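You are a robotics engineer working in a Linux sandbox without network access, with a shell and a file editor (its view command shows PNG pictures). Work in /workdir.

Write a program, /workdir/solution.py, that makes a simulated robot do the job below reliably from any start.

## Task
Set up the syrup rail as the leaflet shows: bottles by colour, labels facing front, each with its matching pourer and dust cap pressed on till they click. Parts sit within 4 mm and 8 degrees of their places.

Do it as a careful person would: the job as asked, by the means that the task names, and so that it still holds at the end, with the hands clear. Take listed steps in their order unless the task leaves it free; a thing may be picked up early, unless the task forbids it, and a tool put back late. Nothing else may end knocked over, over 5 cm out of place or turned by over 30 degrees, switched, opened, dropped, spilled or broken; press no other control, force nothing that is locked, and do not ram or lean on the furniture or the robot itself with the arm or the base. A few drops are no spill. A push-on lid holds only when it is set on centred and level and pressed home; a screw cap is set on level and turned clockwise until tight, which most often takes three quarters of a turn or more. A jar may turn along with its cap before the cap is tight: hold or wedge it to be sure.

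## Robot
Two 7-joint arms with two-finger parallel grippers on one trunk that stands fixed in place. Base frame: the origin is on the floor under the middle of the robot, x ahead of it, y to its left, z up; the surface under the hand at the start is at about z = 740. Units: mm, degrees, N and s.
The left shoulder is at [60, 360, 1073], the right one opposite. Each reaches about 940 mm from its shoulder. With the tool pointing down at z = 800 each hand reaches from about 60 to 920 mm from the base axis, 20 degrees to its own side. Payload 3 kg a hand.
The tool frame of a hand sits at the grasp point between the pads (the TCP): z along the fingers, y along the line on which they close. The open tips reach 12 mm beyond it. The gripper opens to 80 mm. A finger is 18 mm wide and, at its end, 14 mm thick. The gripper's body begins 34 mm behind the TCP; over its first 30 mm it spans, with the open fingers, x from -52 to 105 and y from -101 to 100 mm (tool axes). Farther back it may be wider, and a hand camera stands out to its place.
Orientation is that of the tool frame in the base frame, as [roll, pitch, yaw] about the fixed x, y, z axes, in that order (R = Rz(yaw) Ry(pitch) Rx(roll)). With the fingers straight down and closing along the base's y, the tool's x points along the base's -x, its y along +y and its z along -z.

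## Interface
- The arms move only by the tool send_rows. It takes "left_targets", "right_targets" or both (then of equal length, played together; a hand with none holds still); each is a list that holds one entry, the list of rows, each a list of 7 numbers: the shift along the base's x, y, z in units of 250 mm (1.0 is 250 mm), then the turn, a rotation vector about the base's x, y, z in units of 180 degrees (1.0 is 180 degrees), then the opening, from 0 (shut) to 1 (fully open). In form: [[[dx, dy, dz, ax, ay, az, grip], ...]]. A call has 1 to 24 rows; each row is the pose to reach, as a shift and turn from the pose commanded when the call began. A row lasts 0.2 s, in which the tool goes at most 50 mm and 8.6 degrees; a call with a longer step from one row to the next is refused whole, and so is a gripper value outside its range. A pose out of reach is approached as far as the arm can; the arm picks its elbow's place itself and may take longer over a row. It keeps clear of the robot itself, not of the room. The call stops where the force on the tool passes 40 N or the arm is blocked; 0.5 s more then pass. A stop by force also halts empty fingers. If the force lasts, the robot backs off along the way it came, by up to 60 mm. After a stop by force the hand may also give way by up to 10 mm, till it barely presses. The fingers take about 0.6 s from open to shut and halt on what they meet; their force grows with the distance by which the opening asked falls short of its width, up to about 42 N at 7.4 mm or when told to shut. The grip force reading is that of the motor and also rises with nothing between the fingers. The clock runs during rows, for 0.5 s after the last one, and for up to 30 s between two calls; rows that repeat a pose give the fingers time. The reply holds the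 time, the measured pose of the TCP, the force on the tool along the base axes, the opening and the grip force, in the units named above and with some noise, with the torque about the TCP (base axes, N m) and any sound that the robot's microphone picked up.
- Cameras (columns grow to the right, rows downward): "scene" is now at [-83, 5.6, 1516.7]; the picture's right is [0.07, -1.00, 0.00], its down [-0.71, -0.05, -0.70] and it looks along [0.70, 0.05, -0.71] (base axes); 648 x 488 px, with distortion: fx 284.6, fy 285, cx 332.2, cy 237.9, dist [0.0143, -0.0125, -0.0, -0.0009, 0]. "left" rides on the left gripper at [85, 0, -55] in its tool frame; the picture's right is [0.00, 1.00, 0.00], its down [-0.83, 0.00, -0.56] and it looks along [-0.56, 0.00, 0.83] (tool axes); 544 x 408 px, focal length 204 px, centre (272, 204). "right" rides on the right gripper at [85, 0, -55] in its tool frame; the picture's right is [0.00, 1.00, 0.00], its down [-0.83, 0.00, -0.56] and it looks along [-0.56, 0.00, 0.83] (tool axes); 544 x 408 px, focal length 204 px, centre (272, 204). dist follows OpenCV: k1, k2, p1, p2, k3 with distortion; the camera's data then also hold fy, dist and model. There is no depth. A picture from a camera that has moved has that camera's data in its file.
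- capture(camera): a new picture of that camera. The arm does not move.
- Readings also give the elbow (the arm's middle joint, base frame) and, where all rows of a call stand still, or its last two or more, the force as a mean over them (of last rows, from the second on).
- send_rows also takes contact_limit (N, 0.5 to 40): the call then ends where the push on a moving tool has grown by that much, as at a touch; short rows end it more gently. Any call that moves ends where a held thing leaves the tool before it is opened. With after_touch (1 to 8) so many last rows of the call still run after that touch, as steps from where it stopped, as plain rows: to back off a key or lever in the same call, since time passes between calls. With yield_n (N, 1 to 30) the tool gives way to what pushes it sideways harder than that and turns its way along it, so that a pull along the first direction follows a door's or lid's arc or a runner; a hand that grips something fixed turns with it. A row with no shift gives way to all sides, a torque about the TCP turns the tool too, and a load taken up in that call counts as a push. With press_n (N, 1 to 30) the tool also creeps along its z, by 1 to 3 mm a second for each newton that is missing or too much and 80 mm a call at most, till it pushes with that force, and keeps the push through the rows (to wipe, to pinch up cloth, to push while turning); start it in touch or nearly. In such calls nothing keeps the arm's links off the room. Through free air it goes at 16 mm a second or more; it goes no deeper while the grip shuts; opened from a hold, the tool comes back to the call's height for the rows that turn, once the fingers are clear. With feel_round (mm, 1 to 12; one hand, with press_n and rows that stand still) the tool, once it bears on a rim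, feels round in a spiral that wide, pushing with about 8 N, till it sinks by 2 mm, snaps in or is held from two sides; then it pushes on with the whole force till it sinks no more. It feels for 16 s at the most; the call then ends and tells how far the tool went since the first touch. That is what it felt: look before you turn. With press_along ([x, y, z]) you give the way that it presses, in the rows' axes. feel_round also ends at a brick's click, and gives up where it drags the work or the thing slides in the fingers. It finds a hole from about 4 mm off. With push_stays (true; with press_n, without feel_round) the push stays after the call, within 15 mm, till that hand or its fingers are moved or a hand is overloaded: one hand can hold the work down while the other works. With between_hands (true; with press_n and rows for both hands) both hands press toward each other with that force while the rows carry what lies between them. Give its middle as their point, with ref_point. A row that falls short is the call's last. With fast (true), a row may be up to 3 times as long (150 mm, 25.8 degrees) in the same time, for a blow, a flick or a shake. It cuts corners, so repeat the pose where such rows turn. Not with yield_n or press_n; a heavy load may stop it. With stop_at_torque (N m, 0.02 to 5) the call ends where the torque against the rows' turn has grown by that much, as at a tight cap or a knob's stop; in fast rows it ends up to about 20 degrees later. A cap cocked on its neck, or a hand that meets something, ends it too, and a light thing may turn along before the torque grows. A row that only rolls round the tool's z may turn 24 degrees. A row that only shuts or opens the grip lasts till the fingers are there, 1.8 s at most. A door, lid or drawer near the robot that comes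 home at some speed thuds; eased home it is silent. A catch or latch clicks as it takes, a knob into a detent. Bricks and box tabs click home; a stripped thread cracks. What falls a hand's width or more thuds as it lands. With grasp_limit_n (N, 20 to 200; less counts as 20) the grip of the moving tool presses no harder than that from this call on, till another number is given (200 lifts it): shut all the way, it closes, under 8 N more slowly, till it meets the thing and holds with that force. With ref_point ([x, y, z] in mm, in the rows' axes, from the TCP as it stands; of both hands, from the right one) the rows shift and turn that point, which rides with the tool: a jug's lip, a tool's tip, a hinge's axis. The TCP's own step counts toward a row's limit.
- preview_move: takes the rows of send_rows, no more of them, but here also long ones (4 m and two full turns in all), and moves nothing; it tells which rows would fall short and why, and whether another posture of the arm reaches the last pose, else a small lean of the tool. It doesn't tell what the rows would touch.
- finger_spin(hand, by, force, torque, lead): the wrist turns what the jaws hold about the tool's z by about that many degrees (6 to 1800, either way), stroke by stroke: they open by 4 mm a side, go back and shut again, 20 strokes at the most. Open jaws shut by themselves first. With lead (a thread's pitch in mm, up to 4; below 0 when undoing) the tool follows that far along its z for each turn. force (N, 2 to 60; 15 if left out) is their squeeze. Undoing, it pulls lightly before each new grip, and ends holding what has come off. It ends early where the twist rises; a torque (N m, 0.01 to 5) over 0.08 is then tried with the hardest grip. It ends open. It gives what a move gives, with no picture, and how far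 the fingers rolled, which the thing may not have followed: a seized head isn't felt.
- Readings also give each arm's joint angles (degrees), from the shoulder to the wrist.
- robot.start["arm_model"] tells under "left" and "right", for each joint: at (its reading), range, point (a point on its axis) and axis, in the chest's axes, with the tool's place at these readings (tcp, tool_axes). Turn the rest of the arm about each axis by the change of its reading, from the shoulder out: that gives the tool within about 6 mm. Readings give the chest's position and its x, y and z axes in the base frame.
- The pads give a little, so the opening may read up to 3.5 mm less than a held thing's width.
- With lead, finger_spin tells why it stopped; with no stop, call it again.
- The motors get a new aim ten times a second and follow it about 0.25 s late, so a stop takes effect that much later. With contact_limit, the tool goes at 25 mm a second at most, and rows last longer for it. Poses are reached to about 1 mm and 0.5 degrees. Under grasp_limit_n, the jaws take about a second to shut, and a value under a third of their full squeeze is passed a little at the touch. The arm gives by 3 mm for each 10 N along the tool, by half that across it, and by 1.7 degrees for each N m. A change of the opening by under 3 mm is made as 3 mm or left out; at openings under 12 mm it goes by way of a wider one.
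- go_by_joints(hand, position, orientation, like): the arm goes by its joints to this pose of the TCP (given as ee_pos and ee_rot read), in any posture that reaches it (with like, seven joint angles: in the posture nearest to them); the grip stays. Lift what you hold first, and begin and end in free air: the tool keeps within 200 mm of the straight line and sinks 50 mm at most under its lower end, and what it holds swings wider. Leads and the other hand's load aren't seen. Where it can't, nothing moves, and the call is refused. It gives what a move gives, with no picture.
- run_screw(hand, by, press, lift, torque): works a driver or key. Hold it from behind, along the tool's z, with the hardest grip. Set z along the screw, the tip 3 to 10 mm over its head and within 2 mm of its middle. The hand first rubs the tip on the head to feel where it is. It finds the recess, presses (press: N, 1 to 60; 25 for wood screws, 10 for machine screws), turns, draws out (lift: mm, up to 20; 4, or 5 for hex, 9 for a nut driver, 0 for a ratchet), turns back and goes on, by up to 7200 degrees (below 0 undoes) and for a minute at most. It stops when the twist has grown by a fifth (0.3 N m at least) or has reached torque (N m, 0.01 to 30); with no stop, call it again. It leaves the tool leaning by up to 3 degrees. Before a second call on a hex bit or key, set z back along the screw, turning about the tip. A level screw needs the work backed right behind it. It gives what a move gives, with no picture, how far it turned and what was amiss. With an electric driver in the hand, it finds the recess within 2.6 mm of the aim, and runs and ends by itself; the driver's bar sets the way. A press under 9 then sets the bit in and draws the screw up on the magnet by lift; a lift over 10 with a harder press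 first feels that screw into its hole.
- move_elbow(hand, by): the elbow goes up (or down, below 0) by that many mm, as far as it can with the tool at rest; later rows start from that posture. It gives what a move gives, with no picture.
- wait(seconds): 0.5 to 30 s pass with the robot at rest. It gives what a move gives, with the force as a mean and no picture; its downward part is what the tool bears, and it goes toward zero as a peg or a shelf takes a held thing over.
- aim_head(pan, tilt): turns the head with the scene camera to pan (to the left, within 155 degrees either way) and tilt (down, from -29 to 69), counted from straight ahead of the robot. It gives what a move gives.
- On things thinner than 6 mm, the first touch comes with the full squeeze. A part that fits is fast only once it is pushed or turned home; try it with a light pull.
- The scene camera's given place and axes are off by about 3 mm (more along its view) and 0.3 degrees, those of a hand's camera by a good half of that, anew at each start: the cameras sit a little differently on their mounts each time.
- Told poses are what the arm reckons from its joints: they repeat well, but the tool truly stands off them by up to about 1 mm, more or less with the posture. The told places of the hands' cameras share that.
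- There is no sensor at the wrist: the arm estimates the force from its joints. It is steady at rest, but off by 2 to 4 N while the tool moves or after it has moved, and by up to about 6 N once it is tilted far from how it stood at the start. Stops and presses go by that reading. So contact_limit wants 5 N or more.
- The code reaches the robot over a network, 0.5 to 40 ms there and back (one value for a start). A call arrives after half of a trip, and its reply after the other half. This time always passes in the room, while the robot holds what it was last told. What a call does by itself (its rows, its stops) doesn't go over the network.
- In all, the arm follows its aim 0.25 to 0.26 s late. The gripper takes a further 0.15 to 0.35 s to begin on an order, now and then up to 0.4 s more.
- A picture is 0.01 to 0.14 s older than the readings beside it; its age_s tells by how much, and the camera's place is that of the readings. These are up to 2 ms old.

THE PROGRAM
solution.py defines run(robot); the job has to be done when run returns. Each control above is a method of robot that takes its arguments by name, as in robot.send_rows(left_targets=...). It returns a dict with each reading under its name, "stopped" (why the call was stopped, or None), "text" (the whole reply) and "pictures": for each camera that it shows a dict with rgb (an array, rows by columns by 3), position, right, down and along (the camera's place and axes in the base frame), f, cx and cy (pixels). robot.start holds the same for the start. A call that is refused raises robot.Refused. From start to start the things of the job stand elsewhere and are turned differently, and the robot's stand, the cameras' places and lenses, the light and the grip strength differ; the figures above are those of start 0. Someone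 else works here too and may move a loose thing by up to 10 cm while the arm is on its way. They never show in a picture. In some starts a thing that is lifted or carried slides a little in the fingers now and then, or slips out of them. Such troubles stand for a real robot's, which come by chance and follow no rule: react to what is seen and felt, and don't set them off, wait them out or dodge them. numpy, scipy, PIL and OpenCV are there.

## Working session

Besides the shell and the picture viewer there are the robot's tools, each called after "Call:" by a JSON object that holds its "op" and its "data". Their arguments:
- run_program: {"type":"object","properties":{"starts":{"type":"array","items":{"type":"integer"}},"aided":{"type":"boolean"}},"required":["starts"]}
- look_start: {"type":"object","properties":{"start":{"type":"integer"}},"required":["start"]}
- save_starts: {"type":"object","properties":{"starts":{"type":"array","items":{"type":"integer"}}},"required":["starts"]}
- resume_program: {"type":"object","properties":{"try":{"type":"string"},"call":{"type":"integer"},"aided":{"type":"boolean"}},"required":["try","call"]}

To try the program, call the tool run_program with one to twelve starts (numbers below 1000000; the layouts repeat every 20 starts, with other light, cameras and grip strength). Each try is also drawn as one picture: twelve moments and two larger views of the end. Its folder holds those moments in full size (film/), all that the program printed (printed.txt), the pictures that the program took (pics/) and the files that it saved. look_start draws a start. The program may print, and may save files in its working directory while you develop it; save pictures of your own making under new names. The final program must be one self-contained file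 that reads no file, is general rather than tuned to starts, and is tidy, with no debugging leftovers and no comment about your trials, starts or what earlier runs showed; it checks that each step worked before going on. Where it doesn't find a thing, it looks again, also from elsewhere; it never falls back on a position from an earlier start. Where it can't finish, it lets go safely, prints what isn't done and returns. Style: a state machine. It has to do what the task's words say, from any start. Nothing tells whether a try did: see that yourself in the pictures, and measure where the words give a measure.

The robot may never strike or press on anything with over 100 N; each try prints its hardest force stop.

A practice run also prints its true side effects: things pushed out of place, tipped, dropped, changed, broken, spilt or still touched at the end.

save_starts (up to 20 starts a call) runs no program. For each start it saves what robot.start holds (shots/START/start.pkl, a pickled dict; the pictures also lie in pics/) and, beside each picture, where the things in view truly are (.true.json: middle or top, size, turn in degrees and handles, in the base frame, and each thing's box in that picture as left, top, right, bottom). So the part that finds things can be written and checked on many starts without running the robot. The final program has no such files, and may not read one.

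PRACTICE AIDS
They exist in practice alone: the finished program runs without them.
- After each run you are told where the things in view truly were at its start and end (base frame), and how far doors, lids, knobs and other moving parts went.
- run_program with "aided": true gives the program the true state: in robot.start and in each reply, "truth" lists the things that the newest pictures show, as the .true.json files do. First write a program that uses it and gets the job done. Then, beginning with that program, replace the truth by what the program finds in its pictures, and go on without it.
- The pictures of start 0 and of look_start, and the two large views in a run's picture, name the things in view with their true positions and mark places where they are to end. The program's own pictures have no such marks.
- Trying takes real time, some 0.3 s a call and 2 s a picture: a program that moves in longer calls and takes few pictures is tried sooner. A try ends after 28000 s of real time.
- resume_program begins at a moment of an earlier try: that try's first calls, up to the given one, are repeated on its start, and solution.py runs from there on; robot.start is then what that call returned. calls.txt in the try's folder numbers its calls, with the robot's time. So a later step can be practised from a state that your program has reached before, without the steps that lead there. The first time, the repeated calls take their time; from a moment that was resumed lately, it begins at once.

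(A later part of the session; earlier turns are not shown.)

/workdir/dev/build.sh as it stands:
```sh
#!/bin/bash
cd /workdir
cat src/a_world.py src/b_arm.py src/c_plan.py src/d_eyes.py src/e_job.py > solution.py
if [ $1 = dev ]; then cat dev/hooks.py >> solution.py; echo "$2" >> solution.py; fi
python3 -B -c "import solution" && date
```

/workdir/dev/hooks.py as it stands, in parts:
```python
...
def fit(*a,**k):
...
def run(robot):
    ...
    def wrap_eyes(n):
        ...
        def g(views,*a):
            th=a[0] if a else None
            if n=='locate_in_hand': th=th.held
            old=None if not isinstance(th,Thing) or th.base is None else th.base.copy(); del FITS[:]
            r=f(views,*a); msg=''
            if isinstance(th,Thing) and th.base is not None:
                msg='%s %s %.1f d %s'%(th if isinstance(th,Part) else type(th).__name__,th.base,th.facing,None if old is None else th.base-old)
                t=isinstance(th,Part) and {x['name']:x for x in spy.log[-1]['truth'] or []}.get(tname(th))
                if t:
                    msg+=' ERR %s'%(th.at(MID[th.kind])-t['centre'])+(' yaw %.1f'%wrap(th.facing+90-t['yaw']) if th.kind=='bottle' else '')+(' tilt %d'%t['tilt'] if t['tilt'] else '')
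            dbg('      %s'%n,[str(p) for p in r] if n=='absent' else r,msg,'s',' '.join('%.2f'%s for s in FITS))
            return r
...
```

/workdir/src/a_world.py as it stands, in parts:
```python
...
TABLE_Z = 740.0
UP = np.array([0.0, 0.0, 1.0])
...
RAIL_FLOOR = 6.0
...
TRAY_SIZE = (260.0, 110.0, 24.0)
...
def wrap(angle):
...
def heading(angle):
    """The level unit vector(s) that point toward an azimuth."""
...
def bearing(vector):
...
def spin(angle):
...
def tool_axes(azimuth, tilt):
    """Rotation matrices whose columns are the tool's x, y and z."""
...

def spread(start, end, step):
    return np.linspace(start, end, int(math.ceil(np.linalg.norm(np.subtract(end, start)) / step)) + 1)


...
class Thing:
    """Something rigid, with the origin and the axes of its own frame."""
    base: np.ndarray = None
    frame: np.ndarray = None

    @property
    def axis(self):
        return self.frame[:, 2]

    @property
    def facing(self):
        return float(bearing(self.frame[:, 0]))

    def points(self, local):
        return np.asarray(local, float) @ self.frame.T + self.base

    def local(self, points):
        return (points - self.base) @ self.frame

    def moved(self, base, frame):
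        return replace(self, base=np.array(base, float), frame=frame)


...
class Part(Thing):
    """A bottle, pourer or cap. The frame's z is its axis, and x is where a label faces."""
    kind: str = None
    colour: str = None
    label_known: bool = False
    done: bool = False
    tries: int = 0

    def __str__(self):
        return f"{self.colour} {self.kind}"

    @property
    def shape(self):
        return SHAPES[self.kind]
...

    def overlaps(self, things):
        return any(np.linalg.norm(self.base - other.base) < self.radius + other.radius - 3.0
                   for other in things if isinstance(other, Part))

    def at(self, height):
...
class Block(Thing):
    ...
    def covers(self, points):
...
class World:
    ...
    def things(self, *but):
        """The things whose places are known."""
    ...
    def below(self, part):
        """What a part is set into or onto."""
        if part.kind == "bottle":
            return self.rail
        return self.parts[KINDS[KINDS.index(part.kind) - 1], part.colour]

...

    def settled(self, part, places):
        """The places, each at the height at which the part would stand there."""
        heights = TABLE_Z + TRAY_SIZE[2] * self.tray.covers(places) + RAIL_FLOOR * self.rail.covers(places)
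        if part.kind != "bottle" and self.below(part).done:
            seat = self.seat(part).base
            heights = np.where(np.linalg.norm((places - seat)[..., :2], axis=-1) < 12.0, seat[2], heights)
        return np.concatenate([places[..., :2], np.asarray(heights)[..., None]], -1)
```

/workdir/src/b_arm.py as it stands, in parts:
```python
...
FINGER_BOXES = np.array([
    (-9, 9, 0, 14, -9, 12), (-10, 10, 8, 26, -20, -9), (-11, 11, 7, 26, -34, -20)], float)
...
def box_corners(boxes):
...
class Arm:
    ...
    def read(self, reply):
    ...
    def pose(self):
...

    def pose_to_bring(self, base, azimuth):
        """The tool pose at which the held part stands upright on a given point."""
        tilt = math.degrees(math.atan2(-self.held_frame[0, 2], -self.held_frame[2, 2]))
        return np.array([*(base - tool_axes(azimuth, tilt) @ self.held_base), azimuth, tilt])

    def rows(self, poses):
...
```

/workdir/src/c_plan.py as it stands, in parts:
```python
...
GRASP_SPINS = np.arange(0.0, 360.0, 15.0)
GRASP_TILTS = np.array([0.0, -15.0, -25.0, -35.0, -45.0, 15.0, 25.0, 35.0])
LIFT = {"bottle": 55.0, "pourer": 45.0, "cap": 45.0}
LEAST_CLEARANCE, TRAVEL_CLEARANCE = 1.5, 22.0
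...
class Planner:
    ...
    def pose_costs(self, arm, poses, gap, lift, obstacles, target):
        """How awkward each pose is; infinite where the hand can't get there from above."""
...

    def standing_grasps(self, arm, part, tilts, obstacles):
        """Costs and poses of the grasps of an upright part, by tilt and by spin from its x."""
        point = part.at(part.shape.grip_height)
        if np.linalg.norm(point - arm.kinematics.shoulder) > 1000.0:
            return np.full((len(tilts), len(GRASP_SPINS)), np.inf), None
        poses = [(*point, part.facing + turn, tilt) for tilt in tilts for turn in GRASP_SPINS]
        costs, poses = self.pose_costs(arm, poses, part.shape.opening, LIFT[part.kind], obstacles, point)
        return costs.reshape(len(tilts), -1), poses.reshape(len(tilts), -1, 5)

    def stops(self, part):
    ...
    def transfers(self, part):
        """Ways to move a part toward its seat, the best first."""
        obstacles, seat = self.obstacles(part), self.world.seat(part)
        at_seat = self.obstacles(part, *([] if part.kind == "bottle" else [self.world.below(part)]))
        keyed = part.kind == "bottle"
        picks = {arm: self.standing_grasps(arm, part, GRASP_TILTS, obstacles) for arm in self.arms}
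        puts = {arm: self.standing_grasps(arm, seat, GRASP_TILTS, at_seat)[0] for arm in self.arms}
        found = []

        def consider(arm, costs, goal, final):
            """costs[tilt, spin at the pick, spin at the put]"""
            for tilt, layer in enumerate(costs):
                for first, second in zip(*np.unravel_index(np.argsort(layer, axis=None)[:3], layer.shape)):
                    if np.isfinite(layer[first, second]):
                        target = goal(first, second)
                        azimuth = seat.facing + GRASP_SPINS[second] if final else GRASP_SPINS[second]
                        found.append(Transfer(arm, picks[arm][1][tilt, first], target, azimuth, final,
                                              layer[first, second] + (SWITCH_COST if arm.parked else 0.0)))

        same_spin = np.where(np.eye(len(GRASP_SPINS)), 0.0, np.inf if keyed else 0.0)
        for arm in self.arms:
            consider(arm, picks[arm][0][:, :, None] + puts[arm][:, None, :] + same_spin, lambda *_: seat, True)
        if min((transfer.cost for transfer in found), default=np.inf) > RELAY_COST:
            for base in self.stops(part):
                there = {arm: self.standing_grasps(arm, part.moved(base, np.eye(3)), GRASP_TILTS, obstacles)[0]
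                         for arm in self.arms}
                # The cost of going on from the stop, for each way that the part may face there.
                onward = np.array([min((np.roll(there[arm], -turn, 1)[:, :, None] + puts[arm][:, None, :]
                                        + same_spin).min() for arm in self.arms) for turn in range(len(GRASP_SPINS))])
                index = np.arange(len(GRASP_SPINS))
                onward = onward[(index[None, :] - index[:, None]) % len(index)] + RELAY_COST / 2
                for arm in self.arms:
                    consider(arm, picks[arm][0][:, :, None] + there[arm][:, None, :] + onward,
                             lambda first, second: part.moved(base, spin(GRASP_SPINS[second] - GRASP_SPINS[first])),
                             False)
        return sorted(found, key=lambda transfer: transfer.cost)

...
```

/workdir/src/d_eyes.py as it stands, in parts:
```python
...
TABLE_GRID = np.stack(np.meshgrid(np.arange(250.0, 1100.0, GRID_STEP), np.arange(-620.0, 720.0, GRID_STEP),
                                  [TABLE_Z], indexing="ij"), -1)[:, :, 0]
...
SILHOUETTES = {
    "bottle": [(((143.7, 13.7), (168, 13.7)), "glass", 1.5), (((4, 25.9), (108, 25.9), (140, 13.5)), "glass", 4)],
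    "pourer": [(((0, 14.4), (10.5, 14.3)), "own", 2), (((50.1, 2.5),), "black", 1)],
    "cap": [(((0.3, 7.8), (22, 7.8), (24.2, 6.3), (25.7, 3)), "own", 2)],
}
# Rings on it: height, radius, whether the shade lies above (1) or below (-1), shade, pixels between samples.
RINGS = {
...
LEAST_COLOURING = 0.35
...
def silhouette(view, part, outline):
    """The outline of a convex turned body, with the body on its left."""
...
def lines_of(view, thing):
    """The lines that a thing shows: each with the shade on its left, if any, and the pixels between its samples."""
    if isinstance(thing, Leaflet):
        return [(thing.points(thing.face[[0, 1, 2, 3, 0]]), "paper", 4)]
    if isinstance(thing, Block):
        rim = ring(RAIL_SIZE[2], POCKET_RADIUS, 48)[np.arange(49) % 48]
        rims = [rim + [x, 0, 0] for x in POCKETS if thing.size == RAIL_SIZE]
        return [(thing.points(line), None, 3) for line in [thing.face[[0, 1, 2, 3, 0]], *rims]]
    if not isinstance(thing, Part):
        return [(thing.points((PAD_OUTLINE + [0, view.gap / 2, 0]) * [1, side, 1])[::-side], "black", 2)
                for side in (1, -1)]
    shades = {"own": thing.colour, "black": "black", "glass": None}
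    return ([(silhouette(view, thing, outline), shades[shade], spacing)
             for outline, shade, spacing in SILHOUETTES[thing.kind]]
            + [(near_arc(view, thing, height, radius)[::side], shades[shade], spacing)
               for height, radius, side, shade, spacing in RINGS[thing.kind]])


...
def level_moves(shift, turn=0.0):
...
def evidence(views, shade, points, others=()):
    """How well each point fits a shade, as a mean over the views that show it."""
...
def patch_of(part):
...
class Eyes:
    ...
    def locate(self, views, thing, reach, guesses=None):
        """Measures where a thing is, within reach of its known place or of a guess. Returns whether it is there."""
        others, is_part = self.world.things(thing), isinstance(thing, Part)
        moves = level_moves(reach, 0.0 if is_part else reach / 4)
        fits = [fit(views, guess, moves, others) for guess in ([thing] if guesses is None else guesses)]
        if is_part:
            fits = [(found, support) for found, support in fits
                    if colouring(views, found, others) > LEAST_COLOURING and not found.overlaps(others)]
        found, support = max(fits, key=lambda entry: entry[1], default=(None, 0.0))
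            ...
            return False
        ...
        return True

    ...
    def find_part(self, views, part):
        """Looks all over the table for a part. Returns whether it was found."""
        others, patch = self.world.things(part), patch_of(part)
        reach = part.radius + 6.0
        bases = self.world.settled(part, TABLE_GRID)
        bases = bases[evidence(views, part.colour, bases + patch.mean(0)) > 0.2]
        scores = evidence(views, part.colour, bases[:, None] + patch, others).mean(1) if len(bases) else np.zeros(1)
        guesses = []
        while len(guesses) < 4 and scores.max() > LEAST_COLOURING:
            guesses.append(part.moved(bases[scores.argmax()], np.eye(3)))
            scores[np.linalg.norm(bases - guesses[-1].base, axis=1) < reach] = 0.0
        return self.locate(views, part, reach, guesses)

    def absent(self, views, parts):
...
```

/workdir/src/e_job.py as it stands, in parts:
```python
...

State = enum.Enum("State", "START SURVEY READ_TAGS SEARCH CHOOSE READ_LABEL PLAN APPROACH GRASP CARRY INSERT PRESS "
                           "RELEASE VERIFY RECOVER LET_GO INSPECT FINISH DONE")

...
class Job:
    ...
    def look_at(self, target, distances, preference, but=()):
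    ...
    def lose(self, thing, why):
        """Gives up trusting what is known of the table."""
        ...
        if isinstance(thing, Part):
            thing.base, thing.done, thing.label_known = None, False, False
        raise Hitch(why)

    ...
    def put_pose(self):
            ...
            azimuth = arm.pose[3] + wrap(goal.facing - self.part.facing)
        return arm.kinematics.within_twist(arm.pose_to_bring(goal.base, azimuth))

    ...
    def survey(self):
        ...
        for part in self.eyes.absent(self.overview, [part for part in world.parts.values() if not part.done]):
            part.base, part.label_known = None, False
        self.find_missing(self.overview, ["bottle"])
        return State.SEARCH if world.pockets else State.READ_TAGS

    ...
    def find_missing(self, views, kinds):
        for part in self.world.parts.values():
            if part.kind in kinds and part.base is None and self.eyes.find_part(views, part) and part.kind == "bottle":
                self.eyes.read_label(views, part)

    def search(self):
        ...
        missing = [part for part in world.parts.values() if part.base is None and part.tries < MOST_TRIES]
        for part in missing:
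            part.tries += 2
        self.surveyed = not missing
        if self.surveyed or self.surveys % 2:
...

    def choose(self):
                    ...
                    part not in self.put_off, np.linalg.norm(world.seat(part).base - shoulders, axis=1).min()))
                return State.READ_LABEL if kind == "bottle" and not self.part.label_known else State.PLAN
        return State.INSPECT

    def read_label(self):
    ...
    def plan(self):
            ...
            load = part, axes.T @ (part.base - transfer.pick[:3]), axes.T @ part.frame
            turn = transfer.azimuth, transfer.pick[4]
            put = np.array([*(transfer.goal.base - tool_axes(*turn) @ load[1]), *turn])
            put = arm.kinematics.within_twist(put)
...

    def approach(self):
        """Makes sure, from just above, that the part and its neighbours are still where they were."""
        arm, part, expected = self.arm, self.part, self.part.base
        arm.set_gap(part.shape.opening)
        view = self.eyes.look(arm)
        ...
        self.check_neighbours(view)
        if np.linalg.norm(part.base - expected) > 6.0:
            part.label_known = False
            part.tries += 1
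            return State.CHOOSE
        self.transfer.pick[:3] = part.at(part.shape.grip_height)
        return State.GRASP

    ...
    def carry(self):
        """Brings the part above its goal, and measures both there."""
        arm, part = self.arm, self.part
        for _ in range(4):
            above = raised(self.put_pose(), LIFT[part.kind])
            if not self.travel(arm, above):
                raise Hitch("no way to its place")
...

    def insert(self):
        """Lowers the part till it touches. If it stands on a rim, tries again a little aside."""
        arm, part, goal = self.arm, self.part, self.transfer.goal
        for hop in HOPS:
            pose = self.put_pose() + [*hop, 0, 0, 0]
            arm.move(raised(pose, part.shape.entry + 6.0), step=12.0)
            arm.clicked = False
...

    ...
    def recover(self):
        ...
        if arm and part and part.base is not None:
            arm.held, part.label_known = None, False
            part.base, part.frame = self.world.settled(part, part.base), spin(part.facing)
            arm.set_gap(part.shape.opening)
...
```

```bash
cd /workdir; cp -r src dev/src_baseline; cat > /tmp/ed.py <<'E'
import re
def sub(f,a,b,n=1):
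    s=open(f).read(); assert s.count(a)==n,(f,a,s.count(a)); open(f,'w').write(s.replace(a,b))
A,B,C,D,E=['src/'+x for x in('a_world.py','b_arm.py','c_plan.py','d_eyes.py','e_job.py')]
E
cat > /tmp/e1.py <<'E'
exec(open('/tmp/ed.py').read())
sub(A,'''def spread(start, end, step):''','''def lean_of(axis, azimuth):
    """The tilt at which the fingers point down along an axis."""
    return np.degrees(np.arctan2(-heading(azimuth) @ axis, axis[2]))


def spread(start, end, step):''')
sub(A,'''        return float(bearing(self.frame[:, 0]))''','''        return float(wrap(bearing(self.frame[:, 1]) - 90.0))''')
sub(A,'''    """A bottle, pourer or cap. The frame's z is its axis, and x is where a label faces."""
    kind: str = None
    colour: str = None
    label_known: bool = False
''','''    """A bottle, pourer or cap. The frame's z is its axis. It faces where its label, or if it lies its top, points."""
    kind: str = None
    colour: str = None
    label_known: bool = False
    disturbed: bool = False
''')
sub(A,'''    def overlaps(self, things):''','''    @property
    def middle(self):
        return self.at((self.shape.outline[0][0] + self.shape.outline[-1][0]) / 2)

    @property
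    def lies(self):
        return self.axis[2] < 0.9

    def fallen(self, azimuth):
        """The part on its side, with its middle over the point that it stands on now."""
        part = self.moved(self.base, spin(azimuth) @ Rotation.from_euler("y", 90.0, degrees=True).as_matrix())
        return part.moved(2 * self.base - part.middle + self.radius * UP, part.frame)

    def overlaps(self, things):''')
sub(B,'''    def pose_to_bring(self, base, azimuth):
        """The tool pose at which the held part stands upright on a given point."""
        tilt = math.degrees(math.atan2(-self.held_frame[0, 2], -self.held_frame[2, 2]))
        return np.array([*(base - tool_axes(azimuth, tilt) @ self.held_base), azimuth, tilt])
''','''    def pose_to_bring(self, goal, azimuth):
        """The tool pose at which the held part has the base and the axis of the goal."""
        tilt = math.degrees(math.atan2(-self.held_frame[0, 2], -self.held_frame[2, 2])) + lean_of(goal.axis, azimuth)
        return np.array([*(goal.base - tool_axes(azimuth, tilt) @ self.held_base), azimuth, tilt])
''')
sub(C,'''GRASP_TILTS = np.array([0.0, -15.0, -25.0, -35.0, -45.0, 15.0, 25.0, 35.0])
''','''# Between the fingers and a part's axis, for a part that stands and for one that lies.
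GRASP_TILTS = (0.0, -15.0, -25.0, -35.0, -45.0, 15.0, 25.0, 35.0)
RIGHTING_TILTS = (45.0, 55.0, 65.0, 75.0, 90.0, -55.0, -65.0, -75.0, -90.0)
''')
sub(C,'''    def standing_grasps(self, arm, part, tilts, obstacles):
        """Costs and poses of the grasps of an upright part, by tilt and by spin from its x."""
        point = part.at(part.shape.grip_height)
        if np.linalg.norm(point - arm.kinematics.shoulder) > 1000.0:
            return np.full((len(tilts), len(GRASP_SPINS)), np.inf), None
        poses = [(*point, part.facing + turn, tilt) for tilt in tilts for turn in GRASP_SPINS]
        costs, poses = self.pose_costs(arm, poses, part.shape.opening, LIFT[part.kind], obstacles, point)
        return costs.reshape(len(tilts), -1), poses.reshape(len(tilts), -1, 5)
''','''    def grasp_pose(self, part, azimuth, tilt):
        """The tool on a part's axis, or as much higher as keeps the finger tips off what it rests on."""
        point = part.at(part.shape.grip_height)
        tilt += lean_of(part.axis, azimuth)
        tips = (box_corners(FINGER_BOXES[:1]) @ tool_axes(azimuth, tilt)[2]).min()
        return np.array([*point[:2], max(point[2], self.world.surface(point) - tips + 2.0), azimuth, tilt])

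    def grasps(self, arm, part, tilts, obstacles):
        """Costs and poses of the grasps of a part, by tilt and by spin from the way that it faces."""
        point = part.at(part.shape.grip_height)
        costs, poses = np.full((len(tilts), len(GRASP_SPINS)), np.inf), np.zeros((len(tilts), len(GRASP_SPINS), 5))
        if np.linalg.norm(point - arm.kinematics.shoulder) < 1000.0:
            square = abs(heading(part.facing + GRASP_SPINS + 90.0) @ part.axis) < 0.15
            chosen = [self.grasp_pose(part, part.facing + turn, tilt) for tilt in tilts for turn in GRASP_SPINS[square]]
            found = self.pose_costs(arm, chosen, part.shape.opening, LIFT[part.kind], obstacles, point)
            costs[:, square], poses[:, square] = found[0].reshape(len(tilts), -1), found[1].reshape(len(tilts), -1, 5)
        return costs, poses
''')
sub(C,'''        keyed = part.kind == "bottle"
        picks = {arm: self.standing_grasps(arm, part, GRASP_TILTS, obstacles) for arm in self.arms}
        puts = {arm: self.standing_grasps(arm, seat, GRASP_TILTS, at_seat)[0] for arm in self.arms}
        found = []
''','''        keyed, tilts = part.kind == "bottle", RIGHTING_TILTS if part.lies else GRASP_TILTS
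        picks = {arm: self.grasps(arm, part, tilts, obstacles) for arm in self.arms}
        found = []

        def costs_at(goal, around):
            """For the grasps at the pick, and for those of the upright part, each by arm."""
            costs = {key: {arm: self.grasps(arm, goal, key, around)[0] for arm in self.arms}
                     for key in {tilts, GRASP_TILTS}}
            return costs[tilts], costs[GRASP_TILTS]
''')
sub(C,'''        for arm in self.arms:
            consider(arm, picks[arm][0][:, :, None] + puts[arm][:, None, :] + same_spin, lambda *_: seat, True)
''','''        puts, later_puts = costs_at(seat, at_seat)
        for arm in self.arms if part.label_known or not keyed else ():
            consider(arm, picks[arm][0][:, :, None] + puts[arm][:, None, :] + same_spin, lambda *_: seat, True)
''')
sub(C,'''                there = {arm: self.standing_grasps(arm, part.moved(base, np.eye(3)), GRASP_TILTS, obstacles)[0]
                         for arm in self.arms}
''','''                there, later_picks = costs_at(part.moved(base, np.eye(3)), obstacles)
''')
sub(C,'''                onward = np.array([min((np.roll(there[arm], -turn, 1)[:, :, None] + puts[arm][:, None, :]
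''','''                onward = np.array([min((np.roll(later_picks[arm], -turn, 1)[:, :, None] + later_puts[arm][:, None, :]
''')
sub(A,'''    def settled(self, part, places):
        """The places, each at the height at which the part would stand there."""
        heights = TABLE_Z + TRAY_SIZE[2] * self.tray.covers(places) + RAIL_FLOOR * self.rail.covers(places)
''','''    def surface(self, places):
        return TABLE_Z + TRAY_SIZE[2] * self.tray.covers(places) + RAIL_FLOOR * self.rail.covers(places)

    def settled(self, part, places):
        """The places, each at the height at which the part would stand there."""
        heights = self.surface(places)
''')
# eyes
sub(D,'''# Rings on it:''','''# More of them, which tell a part that lies from one that stands.
FALLEN_SILHOUETTES = {
    "bottle": [],
    "pourer": [(((-18.5, 6.6), (-1, 7.6)), "black", 2), (((16, 4), (50, 4)), "glass", 2)],
    "cap": [],
}
# Rings on it:''')
sub(D,'''    return ([(silhouette(view, thing, outline), shades[shade], spacing)
             for outline, shade, spacing in SILHOUETTES[thing.kind]]
''','''    pieces = SILHOUETTES[thing.kind] + (FALLEN_SILHOUETTES[thing.kind] if thing.disturbed or thing.lies else [])
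    return ([(silhouette(view, thing, outline), shades[shade], spacing) for outline, shade, spacing in pieces]
''')
sub(D,'''        moves = level_moves(reach, 0.0 if is_part else reach / 4)
        fits = [fit(views, guess, moves, others) for guess in ([thing] if guesses is None else guesses)]
''','''        fits = [fit(views, guess, level_moves(reach, 16.0 * guess.lies), others, guess.middle) if is_part
                else fit(views, guess, level_moves(reach, reach / 4), others)
                for guess in ([thing] if guesses is None else guesses)]
''')
sub(D,'''        """Looks all over the table for a part. Returns whether it was found."""
        others, patch = self.world.things(part), patch_of(part)
        reach = part.radius + 6.0
        bases = self.world.settled(part, TABLE_GRID)
        bases = bases[evidence(views, part.colour, bases + patch.mean(0)) > 0.2]
        scores = evidence(views, part.colour, bases[:, None] + patch, others).mean(1) if len(bases) else np.zeros(1)
        guesses = []
        while len(guesses) < 4 and scores.max() > LEAST_COLOURING:
            guesses.append(part.moved(bases[scores.argmax()], np.eye(3)))
            scores[np.linalg.norm(bases - guesses[-1].base, axis=1) < reach] = 0.0
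        return self.locate(views, part, reach, guesses)
''','''        """Looks all over the table for a part, also on its side if it was disturbed. Returns whether it was found."""
        others, reach = self.world.things(part), part.radius + 6.0
        upright, guesses = part.moved(np.zeros(3), np.eye(3)), []
        for posture in [upright] + [upright.fallen(turn) for turn in np.arange(0.0, 360.0, 30.0) if part.disturbed]:
            patch, places = posture.points(patch_of(part)), self.world.settled(part, TABLE_GRID)
            places = places[evidence(views, part.colour, places + patch.mean(0)) > 0.2]
            scores = evidence(views, part.colour, places[:, None] + patch, others).mean(1) if len(places) else []
            for _ in range(2 if posture.lies else 4):
                if np.max(scores, initial=0.0) > LEAST_COLOURING:
                    place = places[scores.argmax()]
                    guesses.append(posture.moved(place + posture.base, posture.frame))
                    scores[np.linalg.norm(places - place, axis=1) < reach] = 0.0
        return self.locate(views, part, reach, guesses)
''')
# job
sub(E,'''SEARCH CHOOSE READ_LABEL PLAN APPROACH GRASP CARRY INSERT PRESS "
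                           "RELEASE''','''SEARCH CHOOSE EXAMINE READ_LABEL PLAN APPROACH GRASP CARRY INSERT "
                           "PRESS RELEASE''')
sub(E,'''            thing.base, thing.done, thing.label_known = None, False, False
''','''            thing.base, thing.done, thing.label_known, thing.disturbed = None, False, False, True
''')
sub(E,'''arm.pose_to_bring(goal.base, azimuth))''','''arm.pose_to_bring(goal, azimuth))''')
sub(E,'''            part.base, part.label_known = None, False
''','''            part.base, part.label_known, part.disturbed = None, False, True
''')
sub(E,'''            if part.kind in kinds and part.base is None and self.eyes.find_part(views, part) and part.kind == "bottle":
                self.eyes.read_label(views, part)
''','''            if part.kind in kinds and part.base is None and self.eyes.find_part(views, part):
                if part.kind == "bottle" and not part.disturbed:
                    self.eyes.read_label(views, part)
''')
sub(E,'''        for part in missing:
            part.tries += 2
''','''        for part in missing:
            part.tries, part.disturbed = part.tries + 2, True
''')
sub(E,'''                return State.READ_LABEL if kind == "bottle" and not self.part.label_known else State.PLAN
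        return State.INSPECT
''','''                if self.part.disturbed:
                    return State.EXAMINE
                unread = kind == "bottle" and not self.part.label_known and not self.part.lies
                return State.READ_LABEL if unread else State.PLAN
        return State.INSPECT

    def examine(self):
        """Looks from two sides at a part that was disturbed, to tell whether it stands, or how it lies."""
        part = self.part
        distances = np.array([120.0, 180.0, 260.0]) + 5.0 * part.radius
        views = [self.look_at(part.middle, distances, np.zeros_like, [part])]
        first = self.arm.pose[3]
        views.append(self.look_at(part.middle, distances, lambda azimuth: abs(abs(wrap(azimuth - first)) - 90.0), [part]))
        if not self.eyes.find_part(views, part):
            part.tries += 1
            self.lose(part, "not where it seemed to be")
        part.disturbed = False
        return State.CHOOSE
''')
sub(E,'''            turn = transfer.azimuth, transfer.pick[4]
''','''            turn = transfer.azimuth, transfer.pick[4] - lean_of(part.axis, transfer.pick[3])
''')
sub(E,'''        arm, part, expected = self.arm, self.part, self.part.base
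''','''        arm, part, expected, pick = self.arm, self.part, copy.copy(self.part), self.transfer.pick
''')
sub(E,'''        if np.linalg.norm(part.base - expected) > 6.0:
            part.label_known = False
            part.tries += 1
            return State.CHOOSE
        self.transfer.pick[:3] = part.at(part.shape.grip_height)
''','''        turn = wrap(part.facing - expected.facing)
        if np.linalg.norm(part.base - expected.base) > 6.0 or abs(turn) > 8.0:
            part.label_known, part.disturbed = False, True
            part.tries += 1
            return State.CHOOSE
        self.transfer.pick = self.planner.grasp_pose(part, pick[3] + turn, pick[4] - lean_of(expected.axis, pick[3]))
''')
sub(E,'''        arm, part = self.arm, self.part
        arm.held = None
        part.base, part.frame = np.array([*part.base[:2], self.transfer.goal.base[2]]), spin(part.facing)
''','''        arm, part, goal = self.arm, self.part, self.transfer.goal
        arm.held = None
        part.base, part.frame = np.array([*part.base[:2], goal.base[2]]), spin(part.facing - goal.facing) @ goal.frame
''')
sub(E,'''        if part.kind == "bottle":
            return State.READ_LABEL
        part.done =''','''        if part.kind == "bottle" and not part.lies:
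            return State.READ_LABEL
        part.done =''')
sub(E,'''            arm.held, part.label_known = None, False
''','''            arm.held, part.label_known, part.disturbed = None, False, True
''')
E
python3 /tmp/e1.py && sed -i "s/+(' tilt %d'%t\['tilt'\] if t\['tilt'\] else '')/+(' tilt %d est %.0f'%(t['tilt'],math.degrees(math.acos(min(1,th.axis[2])))) if t['tilt'] or th.lies else '')/" dev/hooks.py && dev/build.sh dev "DROP={'bottle':.15,'pourer':.5,'cap':.6}; SEED=1; DROP_ROWS=8; NPRINT=0" && grep -h "F \[" runs/015_start101/debug.txt | sed -n 25,50p | cut -c1-170
```

```text
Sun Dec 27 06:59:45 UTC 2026
    #42 send l [895.6  61.8 903.1] q [  13   66   12   52  -31   30 -151] F [1.7 1.5 0. ] gap 53.4
    #43 send l [895.4  61.7 942.6] q [  13   62   14   54  -30   33 -152] F [ 2.4  1.9 -0.8] gap 53.4
    #44 send l [895.7  61.9 959. ] q [  13   60   14   54  -30   34 -152] F [ 2.7  1.1 -0.9] gap 53.4
    #47 send l [756.6  84.  975.8] q [25 37 -5 80  5 55 -8] F [1.  0.1 1.5] gap 53.4
    #48 send l [803.2  60.4 954. ] q [ 31  47 -12  70   4  50  22] F [ 2.  -0.1 -1. ] gap 53.4
    #49 send l [803.2  60.6 954. ] q [ 31  47 -12  70   4  50  22] F [ 1.7 -0.4 -1.3] gap 79.4
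    #52 send l [797.9 353.4 968. ] q [  6  40  -8  75   6  65 -33] F [ 1.5 -0.1  0.4] gap 79.4
    #55 send l [855.4 339.2 976.8] q [   4   50    1   59  -16   66 -110] F [ 1.2 -1.4  0. ] gap 79.4
    #58 send l [850.7 327.3 951.9] q [  -2   45    8   74  -16   49 -146] F [ 1.1 -0.3 -0.2] gap 79.4
    #60 send l [850.8 327.3 951.9] q [  -3   45    9   74  -16   49 -147] F [ 1.6 -0.3 -1.2] gap 53.4
    #62 send l [850.8 327.3 951.9] q [  -3   45    9   74  -16   49 -147] F [ 1.3 -0.2 -1.4] gap 53.4
    #63 send l [850.3 327.4 897.1] q [  -2   49    8   74  -18   44 -146] F [ 1.8  0.  -0.7] gap 53.4
    #64 send l [850.3 327.4 897.1] q [  -2   49    8   75  -18   44 -146] F [ 1.3  0.5 -0.6] gap 26.6
    #65 send l [850.3 327.  951.3] q [  -3   45    9   74  -17   49 -147] F [ 1.8 -1.  -4.6] gap 26.6
    #68 send l [830.   36.8 957.9] q [  14   57   18   52  -22   59 -158] F [ 2.3 -0.8 -3.4] gap 26.6
    #70 send l [829.6  37.8 947. ] q [  14   58   18   53  -22   57 -158] F [ 1.9  0.3 -6.2] gap 26.6
    #71 send l [830.1  37.4 903. ] q [  14   61   18   54  -23   53 -157] F [ 1.2  0.5 -2.5] gap 26.6 touch
    #72 send l [830.1  37.4 903. ] q [  14   61   18   54  -23   53 -157] F [ 1.1  0.6 -0.3] gap 54.4
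    #73 send l [829.4  37.5 942.7] q [  14   58   18   54  -22   57 -158] F [ 0.9  0.2 -0.8] gap 54.4
    #74 send l [830.2  37.7 957.6] q [  14   57   19   52  -22   58 -158] F [0.5 0.3 0.3] gap 54.4
    #77 send l [705.9  56.9 975.6] q [25 29  0 95  0 46 -2] F [2.8 1.4 0.2] gap 54.4
    #78 send l [737.2  36.7 954.2] q [33 36 -8 88 -3 43 29] F [ 2.5 -0.7 -0.1] gap 54.4
    #79 send l [737.2  36.9 954.2] q [33 36 -8 88 -3 43 29] F [ 2.4 -0.8  0. ] gap 80.0
    #82 send l [714.1 302.9 968. ] q [ 10  25  -6 100   3  56 -12] F [-0.4 -0.8  0.1] gap 80.0
    #85 send l [768.6 289.3 951.9] q [12 36 -8 85  6 60 -8] F [ 1.8 -0.1 -0.4] gap 80.0
    #87 send l [768.6 289.3 952.1] q [12 36 -8 85  6 60 -8] F [1.8 0.  0.3] gap 54.1
```

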